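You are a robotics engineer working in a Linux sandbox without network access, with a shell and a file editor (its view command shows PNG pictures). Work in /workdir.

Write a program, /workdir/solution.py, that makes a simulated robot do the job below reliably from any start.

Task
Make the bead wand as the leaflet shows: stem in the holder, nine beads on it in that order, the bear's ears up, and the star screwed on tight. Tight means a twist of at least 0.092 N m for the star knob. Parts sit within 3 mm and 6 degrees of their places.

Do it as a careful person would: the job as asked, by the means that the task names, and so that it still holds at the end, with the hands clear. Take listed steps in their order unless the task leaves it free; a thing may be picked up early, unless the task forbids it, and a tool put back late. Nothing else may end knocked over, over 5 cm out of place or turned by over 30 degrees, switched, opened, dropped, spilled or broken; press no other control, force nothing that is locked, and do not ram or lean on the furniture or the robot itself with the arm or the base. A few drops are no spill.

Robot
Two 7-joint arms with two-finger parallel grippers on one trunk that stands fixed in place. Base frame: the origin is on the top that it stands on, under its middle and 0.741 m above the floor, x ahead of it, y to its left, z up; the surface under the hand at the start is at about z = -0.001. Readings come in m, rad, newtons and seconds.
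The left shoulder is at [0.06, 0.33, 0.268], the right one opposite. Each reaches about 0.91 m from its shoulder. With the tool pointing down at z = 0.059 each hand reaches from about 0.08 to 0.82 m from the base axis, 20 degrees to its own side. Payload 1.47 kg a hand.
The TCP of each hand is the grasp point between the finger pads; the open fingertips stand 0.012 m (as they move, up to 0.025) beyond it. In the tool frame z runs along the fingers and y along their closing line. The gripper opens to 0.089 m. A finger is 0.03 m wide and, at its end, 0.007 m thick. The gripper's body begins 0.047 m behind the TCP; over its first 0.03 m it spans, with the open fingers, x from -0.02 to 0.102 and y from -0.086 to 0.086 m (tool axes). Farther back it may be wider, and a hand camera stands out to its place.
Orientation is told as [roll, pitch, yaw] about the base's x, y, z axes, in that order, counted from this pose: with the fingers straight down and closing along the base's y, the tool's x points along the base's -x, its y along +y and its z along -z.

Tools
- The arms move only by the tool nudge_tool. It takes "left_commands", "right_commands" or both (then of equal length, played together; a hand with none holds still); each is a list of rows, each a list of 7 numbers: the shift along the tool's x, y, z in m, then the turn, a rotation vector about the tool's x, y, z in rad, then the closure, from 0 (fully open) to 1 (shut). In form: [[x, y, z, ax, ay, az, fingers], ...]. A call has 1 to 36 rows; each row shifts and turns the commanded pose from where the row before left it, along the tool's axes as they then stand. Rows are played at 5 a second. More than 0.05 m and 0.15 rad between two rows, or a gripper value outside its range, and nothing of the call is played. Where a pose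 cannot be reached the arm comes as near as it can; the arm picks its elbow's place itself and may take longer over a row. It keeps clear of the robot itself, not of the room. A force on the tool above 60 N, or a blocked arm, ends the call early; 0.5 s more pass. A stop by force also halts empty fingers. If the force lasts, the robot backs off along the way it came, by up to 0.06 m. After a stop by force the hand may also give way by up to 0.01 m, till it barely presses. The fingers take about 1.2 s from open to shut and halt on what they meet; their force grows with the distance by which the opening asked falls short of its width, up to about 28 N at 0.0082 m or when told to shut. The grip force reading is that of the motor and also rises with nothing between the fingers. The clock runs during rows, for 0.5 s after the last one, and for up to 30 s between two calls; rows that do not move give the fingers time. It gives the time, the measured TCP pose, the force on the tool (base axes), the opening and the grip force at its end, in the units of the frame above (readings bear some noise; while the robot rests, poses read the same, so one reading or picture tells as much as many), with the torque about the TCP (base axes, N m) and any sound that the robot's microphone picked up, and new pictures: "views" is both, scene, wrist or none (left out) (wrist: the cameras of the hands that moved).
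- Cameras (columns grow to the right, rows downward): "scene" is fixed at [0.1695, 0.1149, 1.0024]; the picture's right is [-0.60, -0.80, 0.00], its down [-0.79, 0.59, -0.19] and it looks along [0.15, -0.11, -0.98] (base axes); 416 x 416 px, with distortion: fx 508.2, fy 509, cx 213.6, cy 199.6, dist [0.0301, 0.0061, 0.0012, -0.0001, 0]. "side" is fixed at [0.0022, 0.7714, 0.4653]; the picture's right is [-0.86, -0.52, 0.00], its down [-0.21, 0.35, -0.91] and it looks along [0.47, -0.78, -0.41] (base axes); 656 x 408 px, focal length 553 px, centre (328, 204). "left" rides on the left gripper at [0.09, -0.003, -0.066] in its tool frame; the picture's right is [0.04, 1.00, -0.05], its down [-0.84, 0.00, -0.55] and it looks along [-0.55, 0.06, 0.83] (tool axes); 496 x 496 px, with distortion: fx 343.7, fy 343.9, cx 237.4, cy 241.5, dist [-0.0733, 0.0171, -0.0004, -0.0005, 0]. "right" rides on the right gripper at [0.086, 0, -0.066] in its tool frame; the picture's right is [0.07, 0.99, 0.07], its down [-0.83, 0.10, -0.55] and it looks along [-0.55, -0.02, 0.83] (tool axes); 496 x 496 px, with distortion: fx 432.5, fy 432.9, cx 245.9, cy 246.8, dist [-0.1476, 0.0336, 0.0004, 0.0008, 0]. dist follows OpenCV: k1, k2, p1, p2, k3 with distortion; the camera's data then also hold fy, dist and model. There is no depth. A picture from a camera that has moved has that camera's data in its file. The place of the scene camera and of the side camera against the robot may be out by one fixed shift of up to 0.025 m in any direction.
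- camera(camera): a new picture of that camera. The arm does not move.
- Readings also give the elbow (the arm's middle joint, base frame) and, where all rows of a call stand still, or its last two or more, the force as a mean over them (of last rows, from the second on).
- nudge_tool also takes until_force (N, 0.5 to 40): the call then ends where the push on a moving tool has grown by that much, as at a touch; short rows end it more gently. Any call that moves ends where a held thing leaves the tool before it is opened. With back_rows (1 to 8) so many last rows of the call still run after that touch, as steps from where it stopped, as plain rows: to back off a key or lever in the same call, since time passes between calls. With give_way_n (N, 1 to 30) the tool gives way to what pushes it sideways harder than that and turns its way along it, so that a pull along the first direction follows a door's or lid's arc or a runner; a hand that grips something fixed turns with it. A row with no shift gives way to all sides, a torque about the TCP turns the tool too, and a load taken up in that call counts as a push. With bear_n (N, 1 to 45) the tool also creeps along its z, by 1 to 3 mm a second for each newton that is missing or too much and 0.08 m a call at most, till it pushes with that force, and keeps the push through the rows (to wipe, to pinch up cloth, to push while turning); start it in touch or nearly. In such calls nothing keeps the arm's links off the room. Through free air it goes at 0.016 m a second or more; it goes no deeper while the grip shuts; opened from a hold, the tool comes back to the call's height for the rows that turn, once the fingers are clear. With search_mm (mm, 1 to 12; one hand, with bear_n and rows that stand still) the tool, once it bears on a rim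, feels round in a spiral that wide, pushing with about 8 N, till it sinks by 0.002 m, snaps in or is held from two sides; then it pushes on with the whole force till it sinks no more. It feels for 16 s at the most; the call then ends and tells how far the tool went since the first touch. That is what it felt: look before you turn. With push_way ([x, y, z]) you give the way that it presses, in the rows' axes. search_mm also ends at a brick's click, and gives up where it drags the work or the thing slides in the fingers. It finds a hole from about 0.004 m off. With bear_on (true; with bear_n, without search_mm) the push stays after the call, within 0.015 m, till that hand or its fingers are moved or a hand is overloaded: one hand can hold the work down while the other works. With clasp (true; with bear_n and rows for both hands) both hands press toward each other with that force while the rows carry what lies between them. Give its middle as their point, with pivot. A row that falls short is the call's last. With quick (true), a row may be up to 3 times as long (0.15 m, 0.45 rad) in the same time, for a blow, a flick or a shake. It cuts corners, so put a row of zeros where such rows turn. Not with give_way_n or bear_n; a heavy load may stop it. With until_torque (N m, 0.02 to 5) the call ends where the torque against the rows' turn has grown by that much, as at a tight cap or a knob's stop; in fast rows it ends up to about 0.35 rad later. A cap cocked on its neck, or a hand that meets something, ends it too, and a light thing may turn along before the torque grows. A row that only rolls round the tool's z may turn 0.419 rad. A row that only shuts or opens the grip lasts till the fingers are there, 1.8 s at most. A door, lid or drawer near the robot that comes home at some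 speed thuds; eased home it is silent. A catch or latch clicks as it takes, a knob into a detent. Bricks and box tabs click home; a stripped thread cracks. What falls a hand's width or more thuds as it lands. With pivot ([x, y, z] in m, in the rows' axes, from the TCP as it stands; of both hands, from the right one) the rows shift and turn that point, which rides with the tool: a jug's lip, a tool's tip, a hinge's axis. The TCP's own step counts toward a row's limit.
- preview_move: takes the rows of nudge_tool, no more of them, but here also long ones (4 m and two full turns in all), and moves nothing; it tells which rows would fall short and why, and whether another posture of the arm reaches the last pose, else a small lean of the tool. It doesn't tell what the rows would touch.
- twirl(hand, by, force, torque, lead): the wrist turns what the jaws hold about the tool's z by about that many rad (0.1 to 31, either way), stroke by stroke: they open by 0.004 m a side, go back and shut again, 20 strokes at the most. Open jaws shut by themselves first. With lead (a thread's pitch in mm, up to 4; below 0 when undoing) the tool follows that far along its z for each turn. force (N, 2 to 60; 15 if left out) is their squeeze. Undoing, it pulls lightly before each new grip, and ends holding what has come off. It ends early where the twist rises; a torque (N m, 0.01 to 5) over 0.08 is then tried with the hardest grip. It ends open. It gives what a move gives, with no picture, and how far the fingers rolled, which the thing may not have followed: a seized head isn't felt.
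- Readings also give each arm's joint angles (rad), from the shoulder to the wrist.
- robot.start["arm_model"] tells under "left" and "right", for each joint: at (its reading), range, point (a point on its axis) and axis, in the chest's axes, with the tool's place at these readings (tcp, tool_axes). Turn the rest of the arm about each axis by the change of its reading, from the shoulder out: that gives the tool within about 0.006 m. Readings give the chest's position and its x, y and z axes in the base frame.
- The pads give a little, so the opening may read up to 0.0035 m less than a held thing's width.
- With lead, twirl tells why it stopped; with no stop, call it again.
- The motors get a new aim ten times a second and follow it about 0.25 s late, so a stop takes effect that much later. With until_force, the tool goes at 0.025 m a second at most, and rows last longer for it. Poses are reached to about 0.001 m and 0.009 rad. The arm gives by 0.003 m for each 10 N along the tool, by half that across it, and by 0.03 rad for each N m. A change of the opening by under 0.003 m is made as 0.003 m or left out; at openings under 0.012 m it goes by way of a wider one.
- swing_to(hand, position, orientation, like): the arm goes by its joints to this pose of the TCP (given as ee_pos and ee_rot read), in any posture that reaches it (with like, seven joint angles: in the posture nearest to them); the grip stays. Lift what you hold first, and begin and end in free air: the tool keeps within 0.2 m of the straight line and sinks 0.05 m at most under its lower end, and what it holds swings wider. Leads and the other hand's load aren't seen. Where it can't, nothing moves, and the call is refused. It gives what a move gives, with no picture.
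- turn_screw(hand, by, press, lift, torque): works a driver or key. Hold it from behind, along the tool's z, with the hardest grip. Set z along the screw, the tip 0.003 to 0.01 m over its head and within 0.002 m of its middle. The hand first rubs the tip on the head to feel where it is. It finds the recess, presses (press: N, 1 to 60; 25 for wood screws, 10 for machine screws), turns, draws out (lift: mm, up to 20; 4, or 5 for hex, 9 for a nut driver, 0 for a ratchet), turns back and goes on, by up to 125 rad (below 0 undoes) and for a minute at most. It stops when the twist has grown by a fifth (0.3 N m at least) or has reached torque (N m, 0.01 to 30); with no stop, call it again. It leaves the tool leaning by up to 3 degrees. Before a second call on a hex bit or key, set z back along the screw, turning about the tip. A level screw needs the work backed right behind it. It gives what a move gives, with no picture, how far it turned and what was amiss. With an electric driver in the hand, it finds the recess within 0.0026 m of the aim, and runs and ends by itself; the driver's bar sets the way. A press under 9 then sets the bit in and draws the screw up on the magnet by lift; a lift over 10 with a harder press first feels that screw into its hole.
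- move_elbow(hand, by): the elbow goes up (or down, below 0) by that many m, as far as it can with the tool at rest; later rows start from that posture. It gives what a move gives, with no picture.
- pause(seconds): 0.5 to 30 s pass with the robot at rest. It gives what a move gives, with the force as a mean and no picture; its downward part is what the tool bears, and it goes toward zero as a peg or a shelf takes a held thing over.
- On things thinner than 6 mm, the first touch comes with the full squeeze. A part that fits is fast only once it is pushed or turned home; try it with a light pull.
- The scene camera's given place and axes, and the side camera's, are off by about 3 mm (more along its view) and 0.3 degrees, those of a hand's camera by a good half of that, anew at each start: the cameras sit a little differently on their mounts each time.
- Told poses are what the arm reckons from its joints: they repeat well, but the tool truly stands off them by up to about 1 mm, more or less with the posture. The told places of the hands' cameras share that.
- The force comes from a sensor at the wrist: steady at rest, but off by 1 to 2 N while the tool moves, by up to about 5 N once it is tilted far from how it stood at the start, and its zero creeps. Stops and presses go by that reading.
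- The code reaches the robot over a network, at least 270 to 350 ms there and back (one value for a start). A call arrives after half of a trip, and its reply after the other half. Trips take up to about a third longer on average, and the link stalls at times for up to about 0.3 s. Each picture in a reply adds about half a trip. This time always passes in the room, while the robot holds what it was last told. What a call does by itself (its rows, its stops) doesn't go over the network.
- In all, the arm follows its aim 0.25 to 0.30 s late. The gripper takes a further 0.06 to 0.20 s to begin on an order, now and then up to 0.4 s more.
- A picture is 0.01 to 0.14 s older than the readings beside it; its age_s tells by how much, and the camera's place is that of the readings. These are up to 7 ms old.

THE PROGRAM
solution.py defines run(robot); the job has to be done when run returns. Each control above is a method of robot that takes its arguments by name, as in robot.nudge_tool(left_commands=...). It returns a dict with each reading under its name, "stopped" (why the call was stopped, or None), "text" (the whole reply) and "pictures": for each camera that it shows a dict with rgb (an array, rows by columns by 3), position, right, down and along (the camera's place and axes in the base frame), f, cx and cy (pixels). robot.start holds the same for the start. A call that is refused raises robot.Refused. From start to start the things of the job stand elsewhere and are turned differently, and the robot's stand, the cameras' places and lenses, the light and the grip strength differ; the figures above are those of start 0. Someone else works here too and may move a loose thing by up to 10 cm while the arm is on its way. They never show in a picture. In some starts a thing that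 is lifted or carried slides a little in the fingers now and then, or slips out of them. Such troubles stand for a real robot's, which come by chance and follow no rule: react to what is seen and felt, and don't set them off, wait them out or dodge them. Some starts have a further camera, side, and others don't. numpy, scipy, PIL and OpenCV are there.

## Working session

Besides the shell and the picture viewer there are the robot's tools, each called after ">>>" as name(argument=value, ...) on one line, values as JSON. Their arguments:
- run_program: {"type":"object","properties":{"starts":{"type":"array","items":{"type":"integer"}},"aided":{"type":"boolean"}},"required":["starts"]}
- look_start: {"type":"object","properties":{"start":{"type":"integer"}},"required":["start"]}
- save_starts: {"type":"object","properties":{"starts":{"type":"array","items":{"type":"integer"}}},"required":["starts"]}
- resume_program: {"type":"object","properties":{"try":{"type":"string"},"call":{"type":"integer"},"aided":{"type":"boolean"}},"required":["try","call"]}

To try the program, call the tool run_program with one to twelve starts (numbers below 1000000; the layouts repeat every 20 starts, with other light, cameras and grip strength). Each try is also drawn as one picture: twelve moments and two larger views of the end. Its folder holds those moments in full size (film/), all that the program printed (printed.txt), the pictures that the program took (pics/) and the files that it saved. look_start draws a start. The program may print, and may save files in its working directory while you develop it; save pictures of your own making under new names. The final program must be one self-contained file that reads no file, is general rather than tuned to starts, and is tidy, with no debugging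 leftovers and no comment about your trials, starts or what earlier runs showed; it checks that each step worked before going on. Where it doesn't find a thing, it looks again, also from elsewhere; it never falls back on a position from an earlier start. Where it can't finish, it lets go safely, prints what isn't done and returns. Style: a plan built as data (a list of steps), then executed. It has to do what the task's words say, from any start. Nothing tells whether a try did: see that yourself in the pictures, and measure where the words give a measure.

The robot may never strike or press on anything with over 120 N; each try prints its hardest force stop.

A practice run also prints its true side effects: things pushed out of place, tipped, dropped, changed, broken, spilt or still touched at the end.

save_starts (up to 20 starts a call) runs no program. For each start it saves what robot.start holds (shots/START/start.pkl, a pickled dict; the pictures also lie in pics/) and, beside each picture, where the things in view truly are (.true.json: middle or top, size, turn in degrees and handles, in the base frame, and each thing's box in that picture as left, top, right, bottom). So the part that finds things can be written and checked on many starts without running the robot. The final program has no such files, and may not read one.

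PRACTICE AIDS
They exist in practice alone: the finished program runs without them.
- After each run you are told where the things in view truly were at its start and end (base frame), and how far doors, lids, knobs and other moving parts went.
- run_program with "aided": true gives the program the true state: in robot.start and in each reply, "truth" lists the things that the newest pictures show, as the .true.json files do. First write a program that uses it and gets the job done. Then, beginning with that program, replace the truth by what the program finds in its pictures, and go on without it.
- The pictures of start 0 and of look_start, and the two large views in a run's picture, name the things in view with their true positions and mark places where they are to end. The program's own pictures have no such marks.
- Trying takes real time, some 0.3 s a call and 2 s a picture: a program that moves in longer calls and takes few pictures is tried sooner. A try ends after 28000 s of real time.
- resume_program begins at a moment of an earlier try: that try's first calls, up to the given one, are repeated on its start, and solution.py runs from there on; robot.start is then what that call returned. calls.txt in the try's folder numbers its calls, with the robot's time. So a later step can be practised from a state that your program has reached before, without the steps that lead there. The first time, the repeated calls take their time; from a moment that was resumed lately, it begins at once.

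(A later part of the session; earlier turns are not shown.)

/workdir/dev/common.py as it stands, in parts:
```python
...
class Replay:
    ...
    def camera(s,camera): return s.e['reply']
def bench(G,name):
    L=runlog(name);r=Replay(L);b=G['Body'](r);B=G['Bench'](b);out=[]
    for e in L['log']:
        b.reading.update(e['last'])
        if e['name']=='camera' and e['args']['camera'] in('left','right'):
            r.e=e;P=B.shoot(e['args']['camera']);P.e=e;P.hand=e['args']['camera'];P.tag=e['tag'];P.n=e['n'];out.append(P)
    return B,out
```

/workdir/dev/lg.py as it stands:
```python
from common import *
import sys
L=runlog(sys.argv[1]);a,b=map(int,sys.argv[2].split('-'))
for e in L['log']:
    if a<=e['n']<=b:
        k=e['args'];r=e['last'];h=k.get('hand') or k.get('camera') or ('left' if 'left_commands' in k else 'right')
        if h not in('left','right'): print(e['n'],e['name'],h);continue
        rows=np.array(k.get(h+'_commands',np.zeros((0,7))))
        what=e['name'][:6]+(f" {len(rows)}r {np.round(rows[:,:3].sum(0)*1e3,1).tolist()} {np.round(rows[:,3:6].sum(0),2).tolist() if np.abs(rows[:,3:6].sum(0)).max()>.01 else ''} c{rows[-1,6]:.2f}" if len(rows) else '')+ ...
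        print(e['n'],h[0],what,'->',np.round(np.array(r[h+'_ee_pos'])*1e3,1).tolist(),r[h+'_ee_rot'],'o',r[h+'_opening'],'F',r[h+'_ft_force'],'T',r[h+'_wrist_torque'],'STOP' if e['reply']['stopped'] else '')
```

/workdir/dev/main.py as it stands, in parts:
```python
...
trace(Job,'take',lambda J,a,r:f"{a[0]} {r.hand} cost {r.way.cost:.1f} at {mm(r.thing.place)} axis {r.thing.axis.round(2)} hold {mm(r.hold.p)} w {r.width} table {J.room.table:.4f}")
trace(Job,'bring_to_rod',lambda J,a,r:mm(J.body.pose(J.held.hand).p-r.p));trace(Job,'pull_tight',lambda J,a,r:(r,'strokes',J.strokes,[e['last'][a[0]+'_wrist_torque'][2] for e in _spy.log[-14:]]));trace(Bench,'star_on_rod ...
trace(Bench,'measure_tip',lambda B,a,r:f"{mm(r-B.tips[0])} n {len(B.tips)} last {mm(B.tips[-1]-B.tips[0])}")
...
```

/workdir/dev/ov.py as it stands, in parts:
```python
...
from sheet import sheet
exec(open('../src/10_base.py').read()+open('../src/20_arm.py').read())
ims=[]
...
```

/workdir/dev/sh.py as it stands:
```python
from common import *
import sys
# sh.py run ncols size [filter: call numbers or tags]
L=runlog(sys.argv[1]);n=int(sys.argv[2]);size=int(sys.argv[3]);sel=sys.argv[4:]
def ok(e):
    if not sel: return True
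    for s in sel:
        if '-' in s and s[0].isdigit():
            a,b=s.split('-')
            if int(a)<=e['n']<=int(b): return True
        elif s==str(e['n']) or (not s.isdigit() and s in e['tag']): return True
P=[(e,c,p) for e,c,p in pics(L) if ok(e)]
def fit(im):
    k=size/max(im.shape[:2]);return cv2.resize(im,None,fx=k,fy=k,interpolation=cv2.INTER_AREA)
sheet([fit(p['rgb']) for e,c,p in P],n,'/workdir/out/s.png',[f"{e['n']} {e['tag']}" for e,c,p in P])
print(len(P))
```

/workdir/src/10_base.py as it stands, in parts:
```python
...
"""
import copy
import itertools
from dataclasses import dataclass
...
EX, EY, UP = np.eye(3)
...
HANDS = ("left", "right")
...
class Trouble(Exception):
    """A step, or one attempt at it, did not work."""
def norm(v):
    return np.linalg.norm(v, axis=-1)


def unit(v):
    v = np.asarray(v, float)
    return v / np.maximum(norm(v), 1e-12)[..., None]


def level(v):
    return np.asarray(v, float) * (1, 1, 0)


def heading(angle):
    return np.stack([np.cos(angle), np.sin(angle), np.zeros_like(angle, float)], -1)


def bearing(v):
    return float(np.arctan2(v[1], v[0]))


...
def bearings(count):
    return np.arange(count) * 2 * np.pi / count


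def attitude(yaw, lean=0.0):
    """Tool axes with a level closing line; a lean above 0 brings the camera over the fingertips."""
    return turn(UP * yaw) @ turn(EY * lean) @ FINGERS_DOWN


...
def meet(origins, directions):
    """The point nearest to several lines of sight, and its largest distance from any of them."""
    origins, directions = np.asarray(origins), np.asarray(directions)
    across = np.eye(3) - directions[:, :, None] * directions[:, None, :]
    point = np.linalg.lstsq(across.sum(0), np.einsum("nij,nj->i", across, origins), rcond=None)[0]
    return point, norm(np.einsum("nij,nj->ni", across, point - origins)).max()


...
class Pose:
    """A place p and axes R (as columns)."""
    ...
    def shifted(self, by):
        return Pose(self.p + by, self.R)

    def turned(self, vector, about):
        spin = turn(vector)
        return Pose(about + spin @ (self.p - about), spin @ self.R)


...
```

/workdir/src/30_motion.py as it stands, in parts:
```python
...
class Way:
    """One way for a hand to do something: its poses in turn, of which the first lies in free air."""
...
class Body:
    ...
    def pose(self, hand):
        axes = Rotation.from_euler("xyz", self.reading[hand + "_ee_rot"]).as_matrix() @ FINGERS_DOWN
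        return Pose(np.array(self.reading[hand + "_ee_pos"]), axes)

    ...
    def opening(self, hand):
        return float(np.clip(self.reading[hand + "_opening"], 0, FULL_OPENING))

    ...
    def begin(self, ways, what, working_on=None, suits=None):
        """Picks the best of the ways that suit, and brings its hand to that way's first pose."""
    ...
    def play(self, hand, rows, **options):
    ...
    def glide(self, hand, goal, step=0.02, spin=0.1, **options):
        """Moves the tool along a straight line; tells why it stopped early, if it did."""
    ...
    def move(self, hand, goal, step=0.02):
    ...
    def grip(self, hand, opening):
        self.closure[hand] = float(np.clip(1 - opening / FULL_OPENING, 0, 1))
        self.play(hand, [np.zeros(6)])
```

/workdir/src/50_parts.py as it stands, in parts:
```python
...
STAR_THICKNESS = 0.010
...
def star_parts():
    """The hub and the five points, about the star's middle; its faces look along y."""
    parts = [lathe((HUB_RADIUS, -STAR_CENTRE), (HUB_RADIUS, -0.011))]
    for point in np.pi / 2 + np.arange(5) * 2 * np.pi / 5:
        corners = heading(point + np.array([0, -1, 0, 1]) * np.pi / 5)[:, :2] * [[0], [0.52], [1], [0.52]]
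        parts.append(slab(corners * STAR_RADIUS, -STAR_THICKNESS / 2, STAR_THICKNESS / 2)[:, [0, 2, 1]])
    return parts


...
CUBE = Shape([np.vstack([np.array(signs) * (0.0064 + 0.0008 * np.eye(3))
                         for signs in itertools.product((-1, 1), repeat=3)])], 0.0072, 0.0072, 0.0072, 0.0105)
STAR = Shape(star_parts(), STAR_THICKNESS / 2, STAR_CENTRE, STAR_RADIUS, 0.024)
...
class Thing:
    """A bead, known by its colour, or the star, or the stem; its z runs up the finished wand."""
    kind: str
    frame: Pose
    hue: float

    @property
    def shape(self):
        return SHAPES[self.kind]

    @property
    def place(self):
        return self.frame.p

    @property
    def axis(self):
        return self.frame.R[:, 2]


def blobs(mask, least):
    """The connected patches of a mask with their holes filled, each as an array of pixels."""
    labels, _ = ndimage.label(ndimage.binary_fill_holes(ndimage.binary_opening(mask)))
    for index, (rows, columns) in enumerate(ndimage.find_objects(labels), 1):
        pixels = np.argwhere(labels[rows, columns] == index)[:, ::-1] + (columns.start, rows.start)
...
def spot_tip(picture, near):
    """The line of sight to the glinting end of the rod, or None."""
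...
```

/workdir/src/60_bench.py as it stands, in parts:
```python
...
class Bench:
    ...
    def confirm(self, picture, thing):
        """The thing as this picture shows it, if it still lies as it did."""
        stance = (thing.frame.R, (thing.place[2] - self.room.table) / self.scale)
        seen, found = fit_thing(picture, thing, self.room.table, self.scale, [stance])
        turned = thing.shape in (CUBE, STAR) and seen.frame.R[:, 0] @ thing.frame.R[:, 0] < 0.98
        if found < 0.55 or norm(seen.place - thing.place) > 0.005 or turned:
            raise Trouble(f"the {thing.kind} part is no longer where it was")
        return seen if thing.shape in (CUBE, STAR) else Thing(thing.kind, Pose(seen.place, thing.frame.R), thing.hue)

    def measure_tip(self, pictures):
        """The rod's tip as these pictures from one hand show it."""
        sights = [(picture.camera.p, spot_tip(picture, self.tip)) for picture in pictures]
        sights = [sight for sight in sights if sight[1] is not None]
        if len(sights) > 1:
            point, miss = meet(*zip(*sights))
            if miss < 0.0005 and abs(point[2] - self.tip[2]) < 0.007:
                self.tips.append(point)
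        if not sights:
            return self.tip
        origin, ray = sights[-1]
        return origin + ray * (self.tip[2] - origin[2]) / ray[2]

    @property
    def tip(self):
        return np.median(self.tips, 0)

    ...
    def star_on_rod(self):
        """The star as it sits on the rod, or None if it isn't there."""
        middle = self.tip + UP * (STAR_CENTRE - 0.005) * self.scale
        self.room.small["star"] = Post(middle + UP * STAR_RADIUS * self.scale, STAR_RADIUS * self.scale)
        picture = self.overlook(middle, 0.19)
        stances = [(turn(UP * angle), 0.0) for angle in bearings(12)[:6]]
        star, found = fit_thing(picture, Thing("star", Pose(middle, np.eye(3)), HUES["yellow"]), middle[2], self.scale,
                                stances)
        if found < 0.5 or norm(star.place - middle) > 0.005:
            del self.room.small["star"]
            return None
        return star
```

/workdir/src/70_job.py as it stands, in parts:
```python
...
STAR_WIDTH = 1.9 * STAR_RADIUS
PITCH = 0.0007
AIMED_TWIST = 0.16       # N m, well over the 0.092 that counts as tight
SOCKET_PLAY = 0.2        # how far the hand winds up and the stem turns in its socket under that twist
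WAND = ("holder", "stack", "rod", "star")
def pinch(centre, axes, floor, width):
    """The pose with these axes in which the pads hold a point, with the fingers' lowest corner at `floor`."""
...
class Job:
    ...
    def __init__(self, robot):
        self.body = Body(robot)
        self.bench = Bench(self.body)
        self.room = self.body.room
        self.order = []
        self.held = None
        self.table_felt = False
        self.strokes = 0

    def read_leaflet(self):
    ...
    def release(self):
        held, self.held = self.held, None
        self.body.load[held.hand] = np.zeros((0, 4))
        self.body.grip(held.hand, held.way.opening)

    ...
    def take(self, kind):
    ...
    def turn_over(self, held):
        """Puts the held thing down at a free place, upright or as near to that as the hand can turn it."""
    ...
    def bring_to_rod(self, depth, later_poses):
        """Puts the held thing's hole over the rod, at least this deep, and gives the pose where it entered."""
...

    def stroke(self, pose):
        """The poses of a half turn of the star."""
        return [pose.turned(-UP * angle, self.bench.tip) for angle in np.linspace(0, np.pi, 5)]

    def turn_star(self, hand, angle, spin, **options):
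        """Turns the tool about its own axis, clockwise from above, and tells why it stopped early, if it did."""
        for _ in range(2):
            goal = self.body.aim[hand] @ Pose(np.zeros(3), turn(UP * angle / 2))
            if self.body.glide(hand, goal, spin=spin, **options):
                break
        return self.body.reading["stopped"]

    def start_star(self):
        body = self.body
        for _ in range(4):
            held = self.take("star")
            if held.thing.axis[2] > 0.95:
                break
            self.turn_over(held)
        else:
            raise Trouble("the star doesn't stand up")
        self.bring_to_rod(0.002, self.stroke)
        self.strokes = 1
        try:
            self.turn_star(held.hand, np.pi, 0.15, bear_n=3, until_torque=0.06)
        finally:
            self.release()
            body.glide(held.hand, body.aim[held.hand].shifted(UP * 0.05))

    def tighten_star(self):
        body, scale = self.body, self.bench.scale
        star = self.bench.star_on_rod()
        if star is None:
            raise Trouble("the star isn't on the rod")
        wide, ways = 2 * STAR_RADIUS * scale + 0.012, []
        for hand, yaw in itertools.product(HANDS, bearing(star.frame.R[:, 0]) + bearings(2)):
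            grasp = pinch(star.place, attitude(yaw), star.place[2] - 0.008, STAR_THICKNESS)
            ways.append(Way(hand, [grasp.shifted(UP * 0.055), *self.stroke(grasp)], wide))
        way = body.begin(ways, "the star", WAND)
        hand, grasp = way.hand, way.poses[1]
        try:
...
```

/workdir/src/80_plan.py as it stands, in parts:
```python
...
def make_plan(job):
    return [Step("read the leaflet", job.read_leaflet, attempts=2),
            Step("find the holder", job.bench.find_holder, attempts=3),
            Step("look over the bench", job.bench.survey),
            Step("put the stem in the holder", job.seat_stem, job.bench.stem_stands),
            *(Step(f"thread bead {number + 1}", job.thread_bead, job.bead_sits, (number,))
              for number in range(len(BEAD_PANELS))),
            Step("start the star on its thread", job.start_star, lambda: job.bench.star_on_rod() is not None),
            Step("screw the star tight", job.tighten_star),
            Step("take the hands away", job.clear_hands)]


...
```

```bash
cd /workdir && sed -n '/STEP thread bead 9/,$p' runs/014_start4/notes.txt | sed 's/np.float64//g' | sed 's/back \[.*open/back/' | cut -c1-200 | awk '!/ back / || NR>48'; cd dev; python lg.py 014_start4 505-532 | cut -c1-220
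```

```text
[318] STEP thread bead 9 True 617.6
[320] examine ('star', [409.4, -275.8, -0.2])
[331] take star left cost 1.7 at [406.0, -277.3, -0.2] axis [-0.97 -0.25 -0.05] hold [4.0, 0.0, 24.1] w 0.0377 table -0.0068
[335]    (turn_over) nudge_tool stopped in row 23 (left hand): the force on the tool changed by as much as was asked
[341] examine ('star', [359.4, -302.8, 21.5])
[350] take star right cost 1.4 at [361.0, -300.9, 21.5] axis [0. 0. 1.] hold [-0.1, -0.0, 17.3] w 0.012 table -0.0068
[351] measure_held star hold [-2.1, -0.0, 19.2] lean -0.1 found 0.95 open 0.012 err [0.1, 0.1, -2.8] tilt 0 true 0
[356] measure_held star hold [-1.9, 0.1, 19.0] lean -0.1 found 0.93 open 0.0117 err [0.4, -0.2, -3.5] tilt 0 true 0
[356] measure_tip [1.4, 3.9, 0.9] n 14 last [-0.1, -0.9, 2.2]
[358]    (bring_to_rod) nudge_tool stopped in row 11 (right hand): the force on the tool changed by as much as was asked
[363] measure_held star hold [-1.8, 0.1, 19.0] lean -0.1 found 0.90 open 0.0117 err [-0.1, 0.1, -3.6] tilt 0 true 0
[363] measure_tip [0.4, 0.3, 0.9] n 14 last [-0.1, -0.9, 2.2]
[365] bring_to_rod [-0.5, 0.3, -7.5]
[372] star_on_rod ([0.7, -0.1, 22.4], 90, [([0.329, -0.001, 0.12], -80.0, 0), ([0.329, -0.001, 0.256], -90.0, 0)])
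[372] STEP start the star on its thread True 728.1
[374] star_on_rod ([0.7, -0.2, 22.4], 90, [([0.329, -0.001, 0.12], -80.0, 0), ([0.329, -0.001, 0.256], -90.0, 0)])
[449]    (screw the star tight) nudge_tool stopped in row 16 (right hand): the torque grew by the amount asked; the commanded pose is now the measured one
[450] at stop [ 0.3288 -0.0003  0.2739] open 0.012 F [-0.1, 0.4, 0.5] [-0.04, -0.08, 0.03] [('wand s', 0.119, -85.0, 0), ('star k', 0.252, -133.0, 0)]
[470] pull_tight (False, 'strokes', 12, [0.07, 0.07, 0.08, 0.07, 0.08, 0.09, 0.09, 0.09, 0.09, 0.1, 0.1, 0.09, 0.11, 0.1])
[507] star_on_rod ([1.5, 0.2, 22.4], 44, [([0.329, -0.001, 0.119], -71.0, 0), ([0.329, -0.001, 0.252], -136.0, 0)])
[513]    (screw the star tight) nudge_tool stopped in row 8 (left hand): the torque grew by the amount asked; the commanded pose is now the measured one
[514] at stop [ 0.3302 -0.0001  0.2789] open 0.012 F [0.4, -0.3, 0.7] [0.02, -0.02, 0.0] [('wand s', 0.119, -85.0, 0), ('star k', 0.252, -152.0, 0)]
[534] pull_tight (False, 'strokes', 13, [0.1, 0.1, 0.11, 0.12, 0.12, 0.12, 0.13, 0.13, 0.13, 0.13, 0.14, 0.13, 0.14, 0.13])
[553] back 0.012 F [0.3, -0.1, 0.0] [0.02, 0.02, 0.0] [('wand s', 0.119, -79.0, 0), ('star k', 0.252, -162.0, 0)]
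[555] back 0.012 F [0.4, -0.1, -0.1] [0.04, 0.03, 0.0] [('wand s', 0.119, -77.0, 0), ('star k', 0.252, -161.0, 0)]
[557] back 0.012 F [-0.1, -0.2, 0.0] [0.04, -0.01, 0.0] [('wand s', 0.119, -76.0, 0), ('star k', 0.252, -159.0, 0)]
[559] back 0.012 F [0.3, -0.4, -0.1] [0.09, 0.03, 0.0] [('wand s', 0.119, -75.0, 0), ('star k', 0.252, -158.0, 0)]
[561] back 0.012 F [0.5, 0.0, -0.1] [0.03, 0.08, 0.0] [('wand s', 0.119, -73.0, 0), ('star k', 0.252, -156.0, 0)]
[563] back 0.012 F [0.5, -0.2, 0.4] [0.07, 0.07, 0.0] [('wand s', 0.119, -72.0, 0), ('star k', 0.252, -155.0, 0)]
[565] back 0.012 F [-0.2, 0.1, 0.0] [0.03, -0.03, -0.02] [('wand s', 0.119, -70.0, 0), ('star k', 0.252, -154.0, 0)]
[571] star_on_rod ([0.9, -0.8, 22.4], 26, [([0.329, -0.001, 0.119], -71.0, 0), ([0.329, -0.001, 0.252], -154.0, 0)])
[576]    (screw the star tight) nudge_tool stopped in row 7 (left hand): the torque grew by the amount asked; the commanded pose is now the measured one
[577] at stop [ 0.3295 -0.0007  0.2789] open 0.0117 F [0.4, 0.5, 0.3] [-0.06, 0.03, 0.04] [('wand s', 0.119, -86.0, 0), ('star k', 0.252, -169.0, 0)]
[588] pull_tight (True, 'strokes', 14, [-0.01, 0.04, 0.04, 0.05, 0.07, 0.09, 0.11, 0.12, 0.13, 0.15, 0.15, 0.16, 0.06, 0.0])
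[589] back 0.012 F [0.1, -0.1, 0.1] [0.02, 0.0, 0.0] [('wand s', 0.119, -82.0, 0), ('star k', 0.252, -168.0, 0)]
[591] back 0.012 F [0.3, 0.0, -0.4] [0.02, 0.03, 0.0] [('wand s', 0.119, -80.0, 0), ('star k', 0.252, -166.0, 0)]
[593] back 0.012 F [0.0, 0.2, -0.5] [-0.03, -0.02, 0.0] [('wand s', 0.119, -79.0, 0), ('star k', 0.252, -165.0, 0)]
[595] back 0.012 F [0.2, 0.0, -0.2] [0.02, 0.01, -0.01] [('wand s', 0.119, -78.0, 0), ('star k', 0.252, -164.0, 0)]
[597] back 0.012 F [0.2, 0.0, -0.3] [0.01, 0.0, 0.0] [('wand s', 0.119, -76.0, 0), ('star k', 0.252, -162.0, 0)]
[599] back 0.012 F [0.4, 0.1, -0.5] [0.01, 0.02, 0.0] [('wand s', 0.119, -75.0, 0), ('star k', 0.252, -161.0, 0)]
[601] back 0.012 F [0.8, 0.1, -0.3] [0.0, 0.1, 0.0] [('wand s', 0.119, -73.0, 0), ('star k', 0.252, -159.0, 0)]
[603] back 0.012 F [0.6, -0.1, -0.1] [0.05, 0.06, 0.0] [('wand s', 0.119, -72.0, 0), ('star k', 0.252, -158.0, 0)]
[605] back 0.012 F [0.1, 0.0, 0.1] [0.05, 0.0, -0.02] [('wand s', 0.119, -70.0, 0), ('star k', 0.252, -156.0, 0)]
[607] back 0.012 F [0.5, 0.2, -0.5] [0.01, 0.05, -0.03] [('wand s', 0.119, -69.0, 0), ('star k', 0.252, -155.0, 0)]
[609] back 0.0117 F [-0.1, 0.7, 0.0] [-0.02, -0.02, -0.07] [('wand s', 0.119, -68.0, 0), ('star k', 0.252, -154.0, 0)]
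[611] back 0.0117 F [0.5, 0.3, -0.1] [0.05, 0.06, -0.09] [('wand s', 0.119, -67.0, 0), ('star k', 0.252, -152.0, 0)]
[613] back 0.0117 F [0.0, 0.7, -0.2] [-0.03, 0.01, -0.1] [('wand s', 0.119, -66.0, 0), ('star k', 0.252, -151.0, 0)]
[615] back 0.012 F [0.2, 0.1, 0.2] [0.03, 0.03, -0.11] [('wand s', 0.119, -65.0, 0), ('star k', 0.252, -150.0, 0)]
[617] back 0.012 F [0.4, 0.4, 0.1] [-0.02, 0.03, -0.13] [('wand s', 0.119, -65.0, 0), ('star k', 0.252, -148.0, 0)]
[619] back 0.012 F [-0.4, 0.7, -0.1] [0.01, 0.07, -0.12] [('wand s', 0.119, -64.0, 0), ('star k', 0.252, -147.0, 0)]
[622] STEP screw the star tight True 1076.3
[623] STEP take the hands away True 1082.0
505 r nudge_ 1r [0.0, 0.0, 0.0]  c0.00  -> [329.0, -0.5, 333.8] [0.0, 0.0, -2.323] o 0.0889 F [-0.2, 0.2, -0.1] T [-0.03, -0.07, 0.0] 
506 r swing_  -> [303.6, -3.6, 362.1] [0.073, 0.227, -3.118] o 0.0889 F [0.0, 0.4, -0.3] T [-0.05, -0.03, 0.01] 
507 r camera  -> [303.6, -3.6, 362.1] [0.073, 0.227, -3.118] o 0.0889 F [0.0, 0.4, -0.3] T [-0.05, -0.03, 0.01] 
508 r swing_  -> [259.8, -329.8, 407.7] [0.0, 0.0, 0.0] o 0.0889 F [-0.4, 0.4, -0.2] T [-0.06, -0.08, 0.01] 
509 l nudge_ 1r [0.0, 0.0, 0.0]  c0.43  -> [259.6, 330.2, 408.0] [0.0, 0.004, 0.0] o 0.0507 F [0.4, -0.2, -0.2] T [0.05, 0.03, 0.0] 
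510 l swing_  -> [330.3, -0.1, 333.5] [-0.002, 0.004, -2.375] o 0.0507 F [0.4, -0.3, -0.1] T [0.06, 0.05, 0.0] 
511 l nudge_ 3r [-0.0, 0.0, 55.0]  c0.43  -> [330.0, 0.6, 279.1] [-0.002, 0.004, -2.375] o 0.0507 F [0.1, -0.3, 0.0] T [0.06, -0.01, 0.0] 
512 l nudge_ 1r [0.0, 0.0, 0.0]  c1.00  -> [330.1, 0.4, 279.1] [0.0, 0.004, -2.375] o 0.0117 F [0.4, 0.1, 0.0] T [0.01, 0.03, 0.0] 
513 l nudge_ 32r [0.0, 0.0, 0.0] [-0.0, -0.0, 1.57] c1.00 bear_n=2 until_torque=0.05 -> [330.2, -0.1, 278.9] [0.0, 0.004, -2.65] o 0.012 F [0.4, -0.3, 0.7] T [0.02, -0.02, 0.0] STOP
514 l camera  -> [330.2, -0.1, 278.9] [0.0, 0.004, -2.65] o 0.012 F [0.4, -0.3, 0.7] T [0.02, -0.02, 0.0] 
515 l nudge_ 1r [0.0, 0.0, 0.0] [0.0, 0.0, 0.02] c1.00  -> [330.1, 0.2, 278.9] [0.002, 0.003, -2.669] o 0.012 F [0.3, -0.3, 0.2] T [0.06, 0.0, 0.03] 
516 l nudge_ 1r [0.0, 0.0, 0.0] [0.0, 0.0, 0.02] c1.00  -> [330.2, 0.1, 278.9] [0.0, 0.004, -2.688] o 0.012 F [0.2, -0.1, 0.1] T [0.0, -0.02, 0.05] 
517 l nudge_ 1r [0.0, 0.0, 0.0] [0.0, 0.0, 0.02] c1.00  -> [330.2, -0.0, 278.9] [0.0, 0.004, -2.709] o 0.012 F [0.5, -0.4, 0.0] T [0.04, 0.02, 0.07] 
518 l nudge_ 1r [0.0, 0.0, 0.0] [0.0, 0.0, 0.02] c1.00  -> [330.3, -0.0, 278.9] [0.0, 0.003, -2.728] o 0.012 F [0.6, -0.6, 0.1] T [0.06, 0.03, 0.08] 
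519 l nudge_ 1r [0.0, 0.0, 0.0] [0.0, 0.0, 0.02] c1.00  -> [330.4, -0.1, 278.9] [0.0, 0.003, -2.749] o 0.012 F [0.6, -0.8, 0.2] T [0.06, 0.02, 0.09] 
520 l nudge_ 1r [0.0, 0.0, 0.0] [0.0, 0.0, 0.02] c1.00  -> [330.4, -0.2, 278.9] [0.0, 0.004, -2.77] o 0.012 F [0.4, -0.3, 0.5] T [0.03, 0.02, 0.1] 
521 l nudge_ 1r [0.0, 0.0, 0.0] [0.0, 0.0, 0.02] c1.00  -> [330.4, -0.3, 278.9] [0.0, 0.004, -2.786] o 0.0117 F [0.5, -0.4, 0.1] T [0.03, 0.03, 0.1] 
522 l nudge_ 1r [0.0, 0.0, 0.0] [0.0, 0.0, 0.02] c1.00  -> [330.5, -0.3, 278.9] [0.0, 0.003, -2.808] o 0.0117 F [0.5, -0.4, -0.1] T [0.01, 0.04, 0.1] 
523 l nudge_ 1r [0.0, 0.0, 0.0] [0.0, 0.0, 0.02] c1.00  -> [330.5, -0.3, 278.9] [0.0, 0.003, -2.829] o 0.0117 F [0.3, -0.3, -0.3] T [-0.01, 0.02, 0.11] 
524 l nudge_ 1r [0.0, 0.0, 0.0] [0.0, 0.0, 0.02] c1.00  -> [330.5, -0.4, 278.9] [0.0, 0.003, -2.847] o 0.0117 F [0.2, -0.4, 0.0] T [0.03, 0.01, 0.12] 
525 l nudge_ 1r [0.0, 0.0, 0.0] [0.0, 0.0, 0.02] c1.00  -> [330.5, -0.4, 278.9] [0.0, 0.003, -2.869] o 0.0117 F [0.3, -0.3, 0.3] T [0.01, 0.0, 0.12] 
526 l nudge_ 1r [0.0, 0.0, 0.0] [0.0, 0.0, 0.02] c1.00  -> [330.5, -0.5, 278.9] [0.0, 0.003, -2.89] o 0.0117 F [0.5, -0.3, 0.1] T [0.04, 0.08, 0.12] 
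527 l nudge_ 1r [0.0, 0.0, 0.0] [0.0, 0.0, 0.02] c1.00  -> [330.5, -0.5, 278.9] [0.0, 0.003, -2.906] o 0.0117 F [0.0, -0.6, 0.0] T [0.08, 0.02, 0.13] 
528 l nudge_ 1r [0.0, 0.0, 0.0] [0.0, 0.0, 0.02] c1.00  -> [330.6, -0.6, 278.9] [0.0, 0.004, -2.927] o 0.0117 F [0.4, -0.5, 0.2] T [0.07, 0.05, 0.13] 
529 l nudge_ 1r [0.0, 0.0, 0.0] [0.0, 0.0, 0.02] c1.00  -> [330.6, -0.4, 278.9] [0.002, 0.003, -2.948] o 0.0117 F [-0.3, -0.9, 0.0] T [0.02, -0.01, 0.13] 
530 l nudge_ 1r [0.0, 0.0, 0.0] [0.0, 0.0, 0.02] c1.00  -> [330.6, -0.6, 278.9] [0.0, 0.003, -2.971] o 0.0117 F [-0.3, -1.1, -0.3] T [0.07, -0.01, 0.13] 
531 l nudge_ 1r [0.0, 0.0, 0.0] [0.0, 0.0, 0.02] c1.00  -> [330.7, -0.4, 278.9] [0.002, 0.004, -2.986] o 0.0117 F [-0.2, -1.6, -0.4] T [0.08, 0.01, 0.14] 
532 l nudge_ 1r [0.0, 0.0, 0.0] [0.0, 0.0, 0.02] c1.00  -> [330.6, -0.6, 278.9] [0.002, 0.003, -3.011] o 0.012 F [-0.3, -0.9, 0.2] T [0.0, -0.04, 0.13] 
```

```bash
cd /workdir && sed -n 584,592p runs/014_start4/calls.txt | cut -c1-150; cat > solution.py <<'E'
def run(robot):
    out=[]
    for i in range(70):
        r=robot.nudge_tool(left_commands=[[0,0,0,0,0,.05,1]])
        out.append(r['left_wrist_torque'][2])
        extra=[l for l in r['text'].split('\n') if not l.startswith(('left','right','chest','time'))]
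        if extra: print(i,extra)
    print(out)
E
```

```text
584 1041.2 s nudge_tool
585 1042.3 s nudge_tool
586 1043.5 s nudge_tool
587 1044.8 s nudge_tool
588 1046.1 s nudge_tool
589 1046.4 s camera
590 1047.7 s nudge_tool
591 1048.1 s camera
592 1049.4 s nudge_tool
```

>>> resume_program(try="014_start4", call=588)

```text
start 4: the program ran to its end; ended at 1151 s after 70 calls; force stops 0; side effects: wand star is still touched; picture: runs/015_start4/film.png
truly, at the start (base frame, m): wand stem middle [0.376, 0.181, 0.012], turned 14.0 degrees; white ring bead middle [0.213, 0.032, -0.002], turned -131.0 degrees; purple round bead middle [0.324, -0.094, 0.001], turned 95.0 degrees; yellow cube bead middle [0.27, 0.229, 0.001], turned 22.0 degrees; pink round bead middle [0.39, 0.022, 0.001], turned 66.0 degrees; bear head bead middle [0.173, -0.07, 0.004], turned -92.0 degrees; green round bead middle [0.266, -0.017, 0.001], turned -162.0 degrees; blue cube bead middle [0.409, -0.205, 0.001], turned -120.0 degrees; pink round bead middle [0.308, 0.217, 0.001], turned 24.0 degrees; white ring bead middle [0.368, -0.085, -0.002], turned -12.0 degrees; star knob middle [0.414, -0.276, 0.0], turned -75.0 degrees; wand leaflet middle [0.59, 0.058, 0.125], turned -78.0 degrees; orange round bead middle [0.312, -0.216, 0.001], turned -128.0 degrees; red cube bead middle [0.275, 0.181, 0.001], turned -34.0 degrees; white lidded tub middle [0.551, 0.465, 0.024], turned -93.0 degrees; pink lidded tub middle [0.535, 0.548, 0.024], turned -80.0 degrees
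truly, at the end (base frame, m): wand stem middle [0.33, 0.0, 0.119], turned 119.0 degrees; white ring bead middle [0.33, 0.0, 0.222], turned 14.0 degrees; purple round bead middle [0.329, 0.0, 0.099], turned -71.0 degrees; yellow cube bead middle [0.33, 0.0, 0.116], turned 154.0 degrees; pink round bead middle [0.33, 0.0, 0.133], turned -73.0 degrees; bear head bead middle [0.329, 0.0, 0.153], turned 104.0 degrees; green round bead middle [0.33, 0.0, 0.173], turned -10.0 degrees; blue cube bead middle [0.329, 0.0, 0.19], turned 78.0 degrees; pink round bead middle [0.33, 0.0, 0.208], turned 145.0 degrees; white ring bead middle [0.329, -0.001, 0.084], turned -173.0 degrees; star knob middle [0.33, 0.0, 0.252], turned -10.0 degrees; wand leaflet middle [0.59, 0.058, 0.125], turned -78.0 degrees; red cube bead middle [0.275, 0.181, 0.001], turned -34.0 degrees; orange round bead middle [0.312, -0.216, 0.001], turned -128.0 degrees
[0.0, 0.06, 0.1, 0.12, 0.14, 0.16, 0.17, 0.17, 0.18, 0.21, 0.2, 0.2, 0.19, 0.19, 0.19, 0.18, 0.15, 0.09, 0.0, -0.08, -0.17, -0.17, -0.17, -0.13, -0.08, -0.03, 0.0, 0.0, 0.01, 0.01, 0.01, 0.06, 0.12, 0.15, 0.18, 0.2, 0.21, 0.21, 0.22, 0.2, 0.17, 0.13, 0.04, -0.06, -0.12, -0.16, -0.14, -0.13, -0.1, -0.03, -0.01, 0.0, 0.01, 0.01, 0.01, 0.04, 0.09, 0.15, 0.18, 0.21, 0.23, 0.22, 0.21, 0.16, 0.13, 0.01, -0.09, -0.16, -0.2, -0.17]
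```

```bash
cd /workdir/dev && python sf.py '014_start4' fit_thing,fit_held 4 330 319-380; cp ../out/s.png ../out/s1.png; python sh.py 014_start4 4 330 352-364; python - <<'E'
import cv2,numpy as np
a=cv2.imread('/workdir/out/s1.png');b=cv2.imread('/workdir/out/s.png');cv2.imwrite('/workdir/out/s.png',np.vstack([a[:660],b]))
E
grep "pull_tight\|at stop" ../runs/014_start0/notes.txt | cut -c1-200
```

```text
9
4
[413] at stop [0.3699 0.048  0.2478] open 0.0102 F [0.2, 0.3, 0.3] [-0.06, 0.0, 0.0] [('wand s', 0.11, -106.0, 0), ('star k', 0.227, 147.0, 0)]
[433] pull_tight (False, 'strokes', 12, [0.04, 0.07, 0.05, 0.05, 0.05, 0.07, 0.06, 0.08, 0.07, 0.06, 0.08, 0.07, 0.09, 0.08])
[477] at stop [0.3696 0.0484 0.2515] open 0.0102 F [0.5, 0.0, 0.3] [0.05, 0.1, 0.01] [('wand s', 0.11, -107.0, 0), ('star k', 0.227, 129.0, 0)]
[497] pull_tight (False, 'strokes', 13, [0.07, 0.08, 0.08, 0.1, 0.09, 0.1, 0.1, 0.09, 0.1, 0.1, 0.13, 0.12, 0.13, 0.13])
[540] at stop [0.3698 0.0478 0.2515] open 0.0102 F [0.6, 0.0, 0.7] [0.03, 0.08, 0.01] [('wand s', 0.11, -107.0, 0), ('star k', 0.227, 110.0, 0)]
[555] pull_tight (True, 'strokes', 14, [0.07, 0.07, 0.09, 0.1, 0.11, 0.11, 0.11, 0.12, 0.13, 0.13, 0.13, 0.16, 0.03, -0.01])
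```

View /workdir/out/s.png

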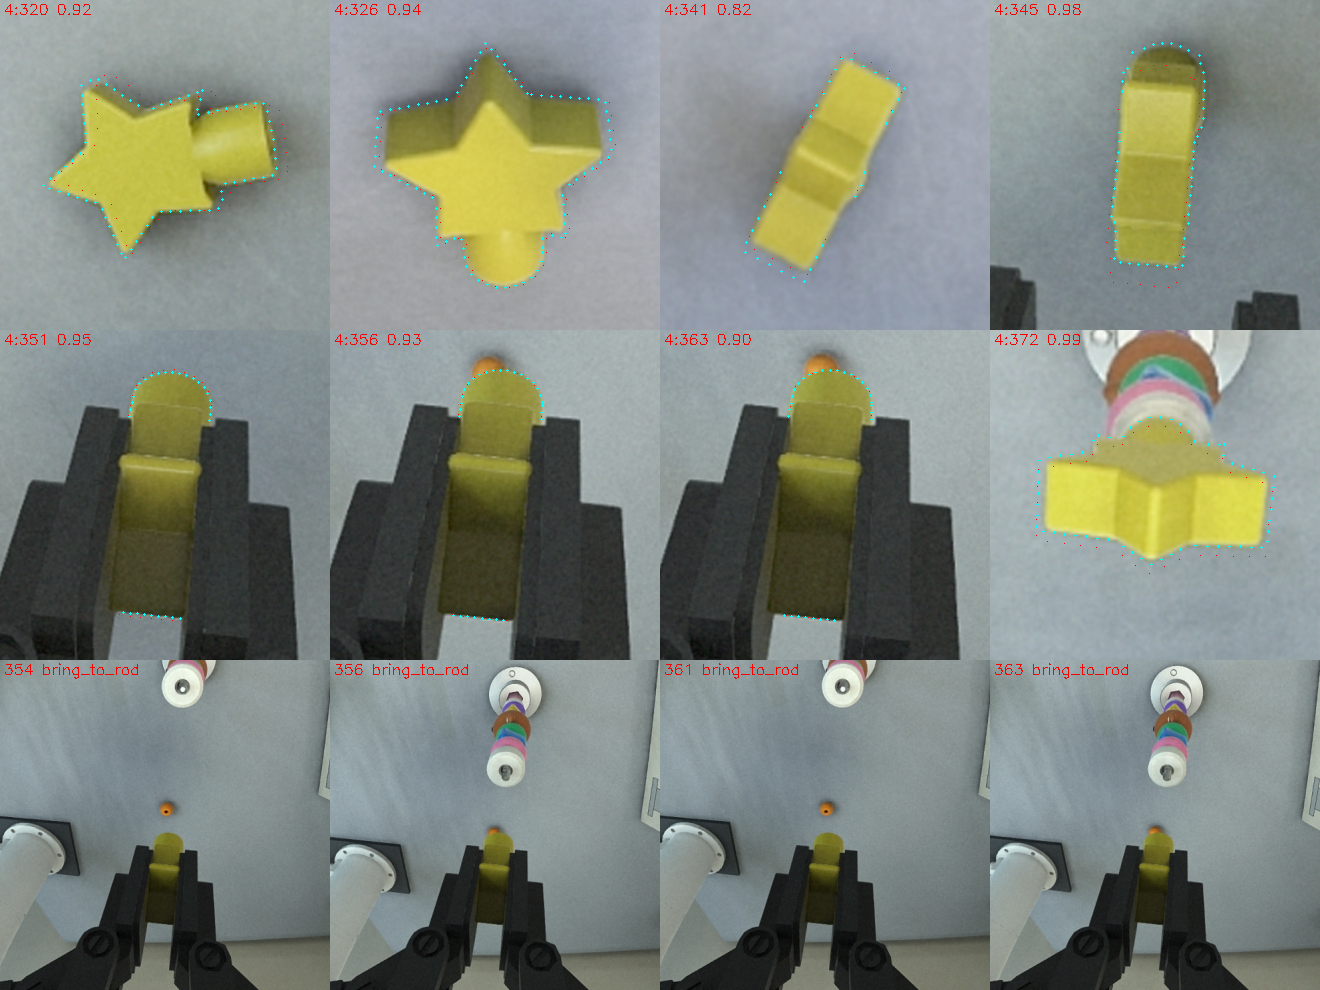

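```bash
cd /workdir && python - <<'E'
p='src/70_job.py';s=open(p).read()
a=s.index('    def stroke(self')
s=s[:a]+'''    def stroke(self, pose):
        """The poses of a half turn of the star."""
        return [pose.turned(-UP * angle, self.bench.tip) for angle in np.linspace(0, np.pi, 5)]

    def roll(self, hand, angle, rows, **options):
        """Turns the tool about its own axis, clockwise from above; tells why it stopped early, if it did."""
        return self.body.play(hand, [np.r_[0, 0, 0, UP * angle / rows]] * rows, **options)

    def twist(self, hand):
        return self.body.reading[hand + "_wrist_torque"][2]

    def start_star(self):
        """The star is stood on its hub first, so that the fingers can take it from above by its faces."""
        for _ in range(4):
            held = self.take("star")
            if held.thing.upright:
                break
            self.turn_over(held)
        else:
            raise Trouble("the star doesn't stand up")
        self.bring_to_rod(0.002, self.stroke)
        self.roll(held.hand, np.pi, 20, bear_n=3, until_torque=0.06)
        self.release()
        self.body.glide(held.hand, self.body.aim[held.hand].shifted(UP * 0.05))

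    @contextlib.contextmanager
    def hand_at_star(self):
        """Brings open fingers round the star on the rod, and takes them away again afterwards."""
        body, star, ways = self.body, self.bench.star_on_rod(), []
        for hand, yaw in itertools.product(HANDS, bearing(star.frame.R[:, 0]) + bearings(2)):
            grasp = pinch(star.place, attitude(yaw), star.place[2] - 0.01, STAR_THICKNESS)
            ways.append(Way(hand, [grasp.shifted(UP * 0.055), *self.stroke(grasp)],
                            STAR_WIDTH * self.bench.scale + 0.014))
        way = body.begin(ways, "the star", WAND)
        try:
            body.move(way.hand, way.poses[1])
            yield way
        finally:
            body.grip(way.hand, way.opening)
            body.glide(way.hand, body.aim[way.hand].shifted(UP * 0.06))

    def grip_star(self, hand):
        self.body.grip(hand, 0)
        if abs(self.body.opening(hand) - STAR_THICKNESS * self.bench.scale) > 0.002:
            raise Trouble("the fingers didn't close on the star's faces")

    def run_star_down(self, way):
        """Turns the star, half a turn at a time, till it begins to bind."""
        body, hand = self.body, way.hand
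        for _ in range(22):
            self.grip_star(hand)
            if self.roll(hand, np.pi, 16, bear_n=2, until_torque=0.05):
                return
            body.grip(hand, way.opening)
            self.roll(hand, -np.pi, 8)
            body.aim[hand] = body.pose(hand)
            body.move(hand, way.poses[1])
        raise Trouble("the star turns without binding")

    def pull_star_tight(self, hand):
        """Turns the star on in small steps till the twist is enough, and before the stem jumps in its socket."""
        idle = []
        for _ in range(4):
            self.roll(hand, 0, 1)
            idle.append(self.twist(hand))
        self.grip_star(hand)
        twists, most = [0.0, 0.0], 0.0
        for _ in range(55):
            self.roll(hand, 0.05, 1)
            twists.append(self.twist(hand) - np.mean(idle))
            most = max(most, np.mean(twists[-3:]))
            if most >= AIMED_TWIST or (most > TIGHT_TWIST and twists[-1] < 0.7 * most):
                break
        self.roll(hand, -SOCKET_PLAY, 5)
        if most < 1.2 * TIGHT_TWIST:
            raise Trouble(f"the star took a twist of only {most:.3f} N m")
        print(f"The star is tightened with {most:.3f} N m.")

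    def tighten_star(self):
        with self.hand_at_star() as way:
            self.run_star_down(way)
        with self.hand_at_star() as way:
            self.pull_star_tight(way.hand)


'''
s=s.replace('''PITCH = 0.0007
AIMED_TWIST = 0.16       # N m, well over the 0.092 that counts as tight
SOCKET_PLAY = 0.2        #''','''TIGHT_TWIST = 0.092      # N m
AIMED_TWIST = 0.14
SOCKET_PLAY = 0.24       #''').replace('        self.strokes = 0\n','')
open(p,'w').write(s)
p='src/10_base.py';s=open(p).read()
s=s.replace("import copy\n","import contextlib\nimport copy\n");open(p,'w').write(s)

p='src/50_parts.py';s=open(p).read()
s=s.replace('''        corners = heading(point + np.array([0, -1, 0, 1]) * np.pi / 5)[:, :2] * [[0], [0.52], [1], [0.52]]
''','''        directions = heading(point + np.array([0, -1, -0.04, 0.04, 1]) * np.pi / 5)[:, :2]
        corners = directions * np.array([0, 0.51, 0.95, 0.95, 0.51])[:, None]
''').replace('''        return self.frame.R[:, 2]

''','''        return self.frame.R[:, 2]

    @property
    def upright(self):
        return self.axis[2] > 0.95

''')
open(p,'w').write(s)

p='src/60_bench.py';s=open(p).read()
s=s.replace('''            del self.room.small["star"]
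            return None
''','''            del self.room.small["star"]
            raise Trouble("the star isn't on the rod")
''').replace('''"""The star as it sits on the rod, or None if it isn't there."""''','''"""The star as it sits on the rod."""''')
a=s.index('    def measure_tip');b=s.index('    @property\n    def tip')
s=s[:a]+'''    def measure_tip(self, pictures):
        """The rod's tip as two pictures from one hand show it, or else as it was seen before."""
        sights = [(picture.camera.p, spot_tip(picture, self.tip)) for picture in pictures]
        sights = [sight for sight in sights if sight[1] is not None]
        agree = False
        if len(sights) > 1:
            point, miss = meet(*zip(*sights))
            agree = miss < 0.0005 and abs(point[2] - self.tip[2]) < (0.007 if len(self.tips) < 3 else 0.003)
            self.tips += [point] * int(agree)
        places = [origin + ray * (self.tip[2] - origin[2]) / ray[2] for origin, ray in sights]
        if agree:
            return places[-1]
        return next((place for place in places if norm(place - self.tip) < 0.002), self.tip)

'''+s[b:]
s=s.replace('''        return seen if thing.shape in (CUBE, STAR) else Thing(thing.kind, Pose(seen.place, thing.frame.R), thing.hue)
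''','''        sight, moved = unit(picture.camera.p - thing.place), seen.place - thing.place
        place = seen.place - level(sight) * (level(sight) @ moved)  # a flat view tells little along itself
        return Thing(thing.kind, Pose(place, (seen if thing.shape in (CUBE, STAR) else thing).frame.R), thing.hue)
''').replace("norm(seen.place - thing.place) > 0.005 or turned","norm(seen.place - thing.place) > 0.006 or turned")
open(p,'w').write(s)
p='src/80_plan.py';s=open(p).read()
s=s.replace("lambda: job.bench.star_on_rod() is not None","job.bench.star_on_rod")
open(p,'w').write(s)
p='dev/main.py';s=open(p).read()
s=s.replace("'pull_tight',lambda J,a,r:(r,'strokes',J.strokes,","'pull_star_tight',lambda J,a,r:(r,").replace("_spy.log[-14:]","_spy.log[-30:]")
open(p,'w').write(s)
E
cat src/*.py dev/hooks.py dev/main.py > solution.py
```

```text
(no output)
```

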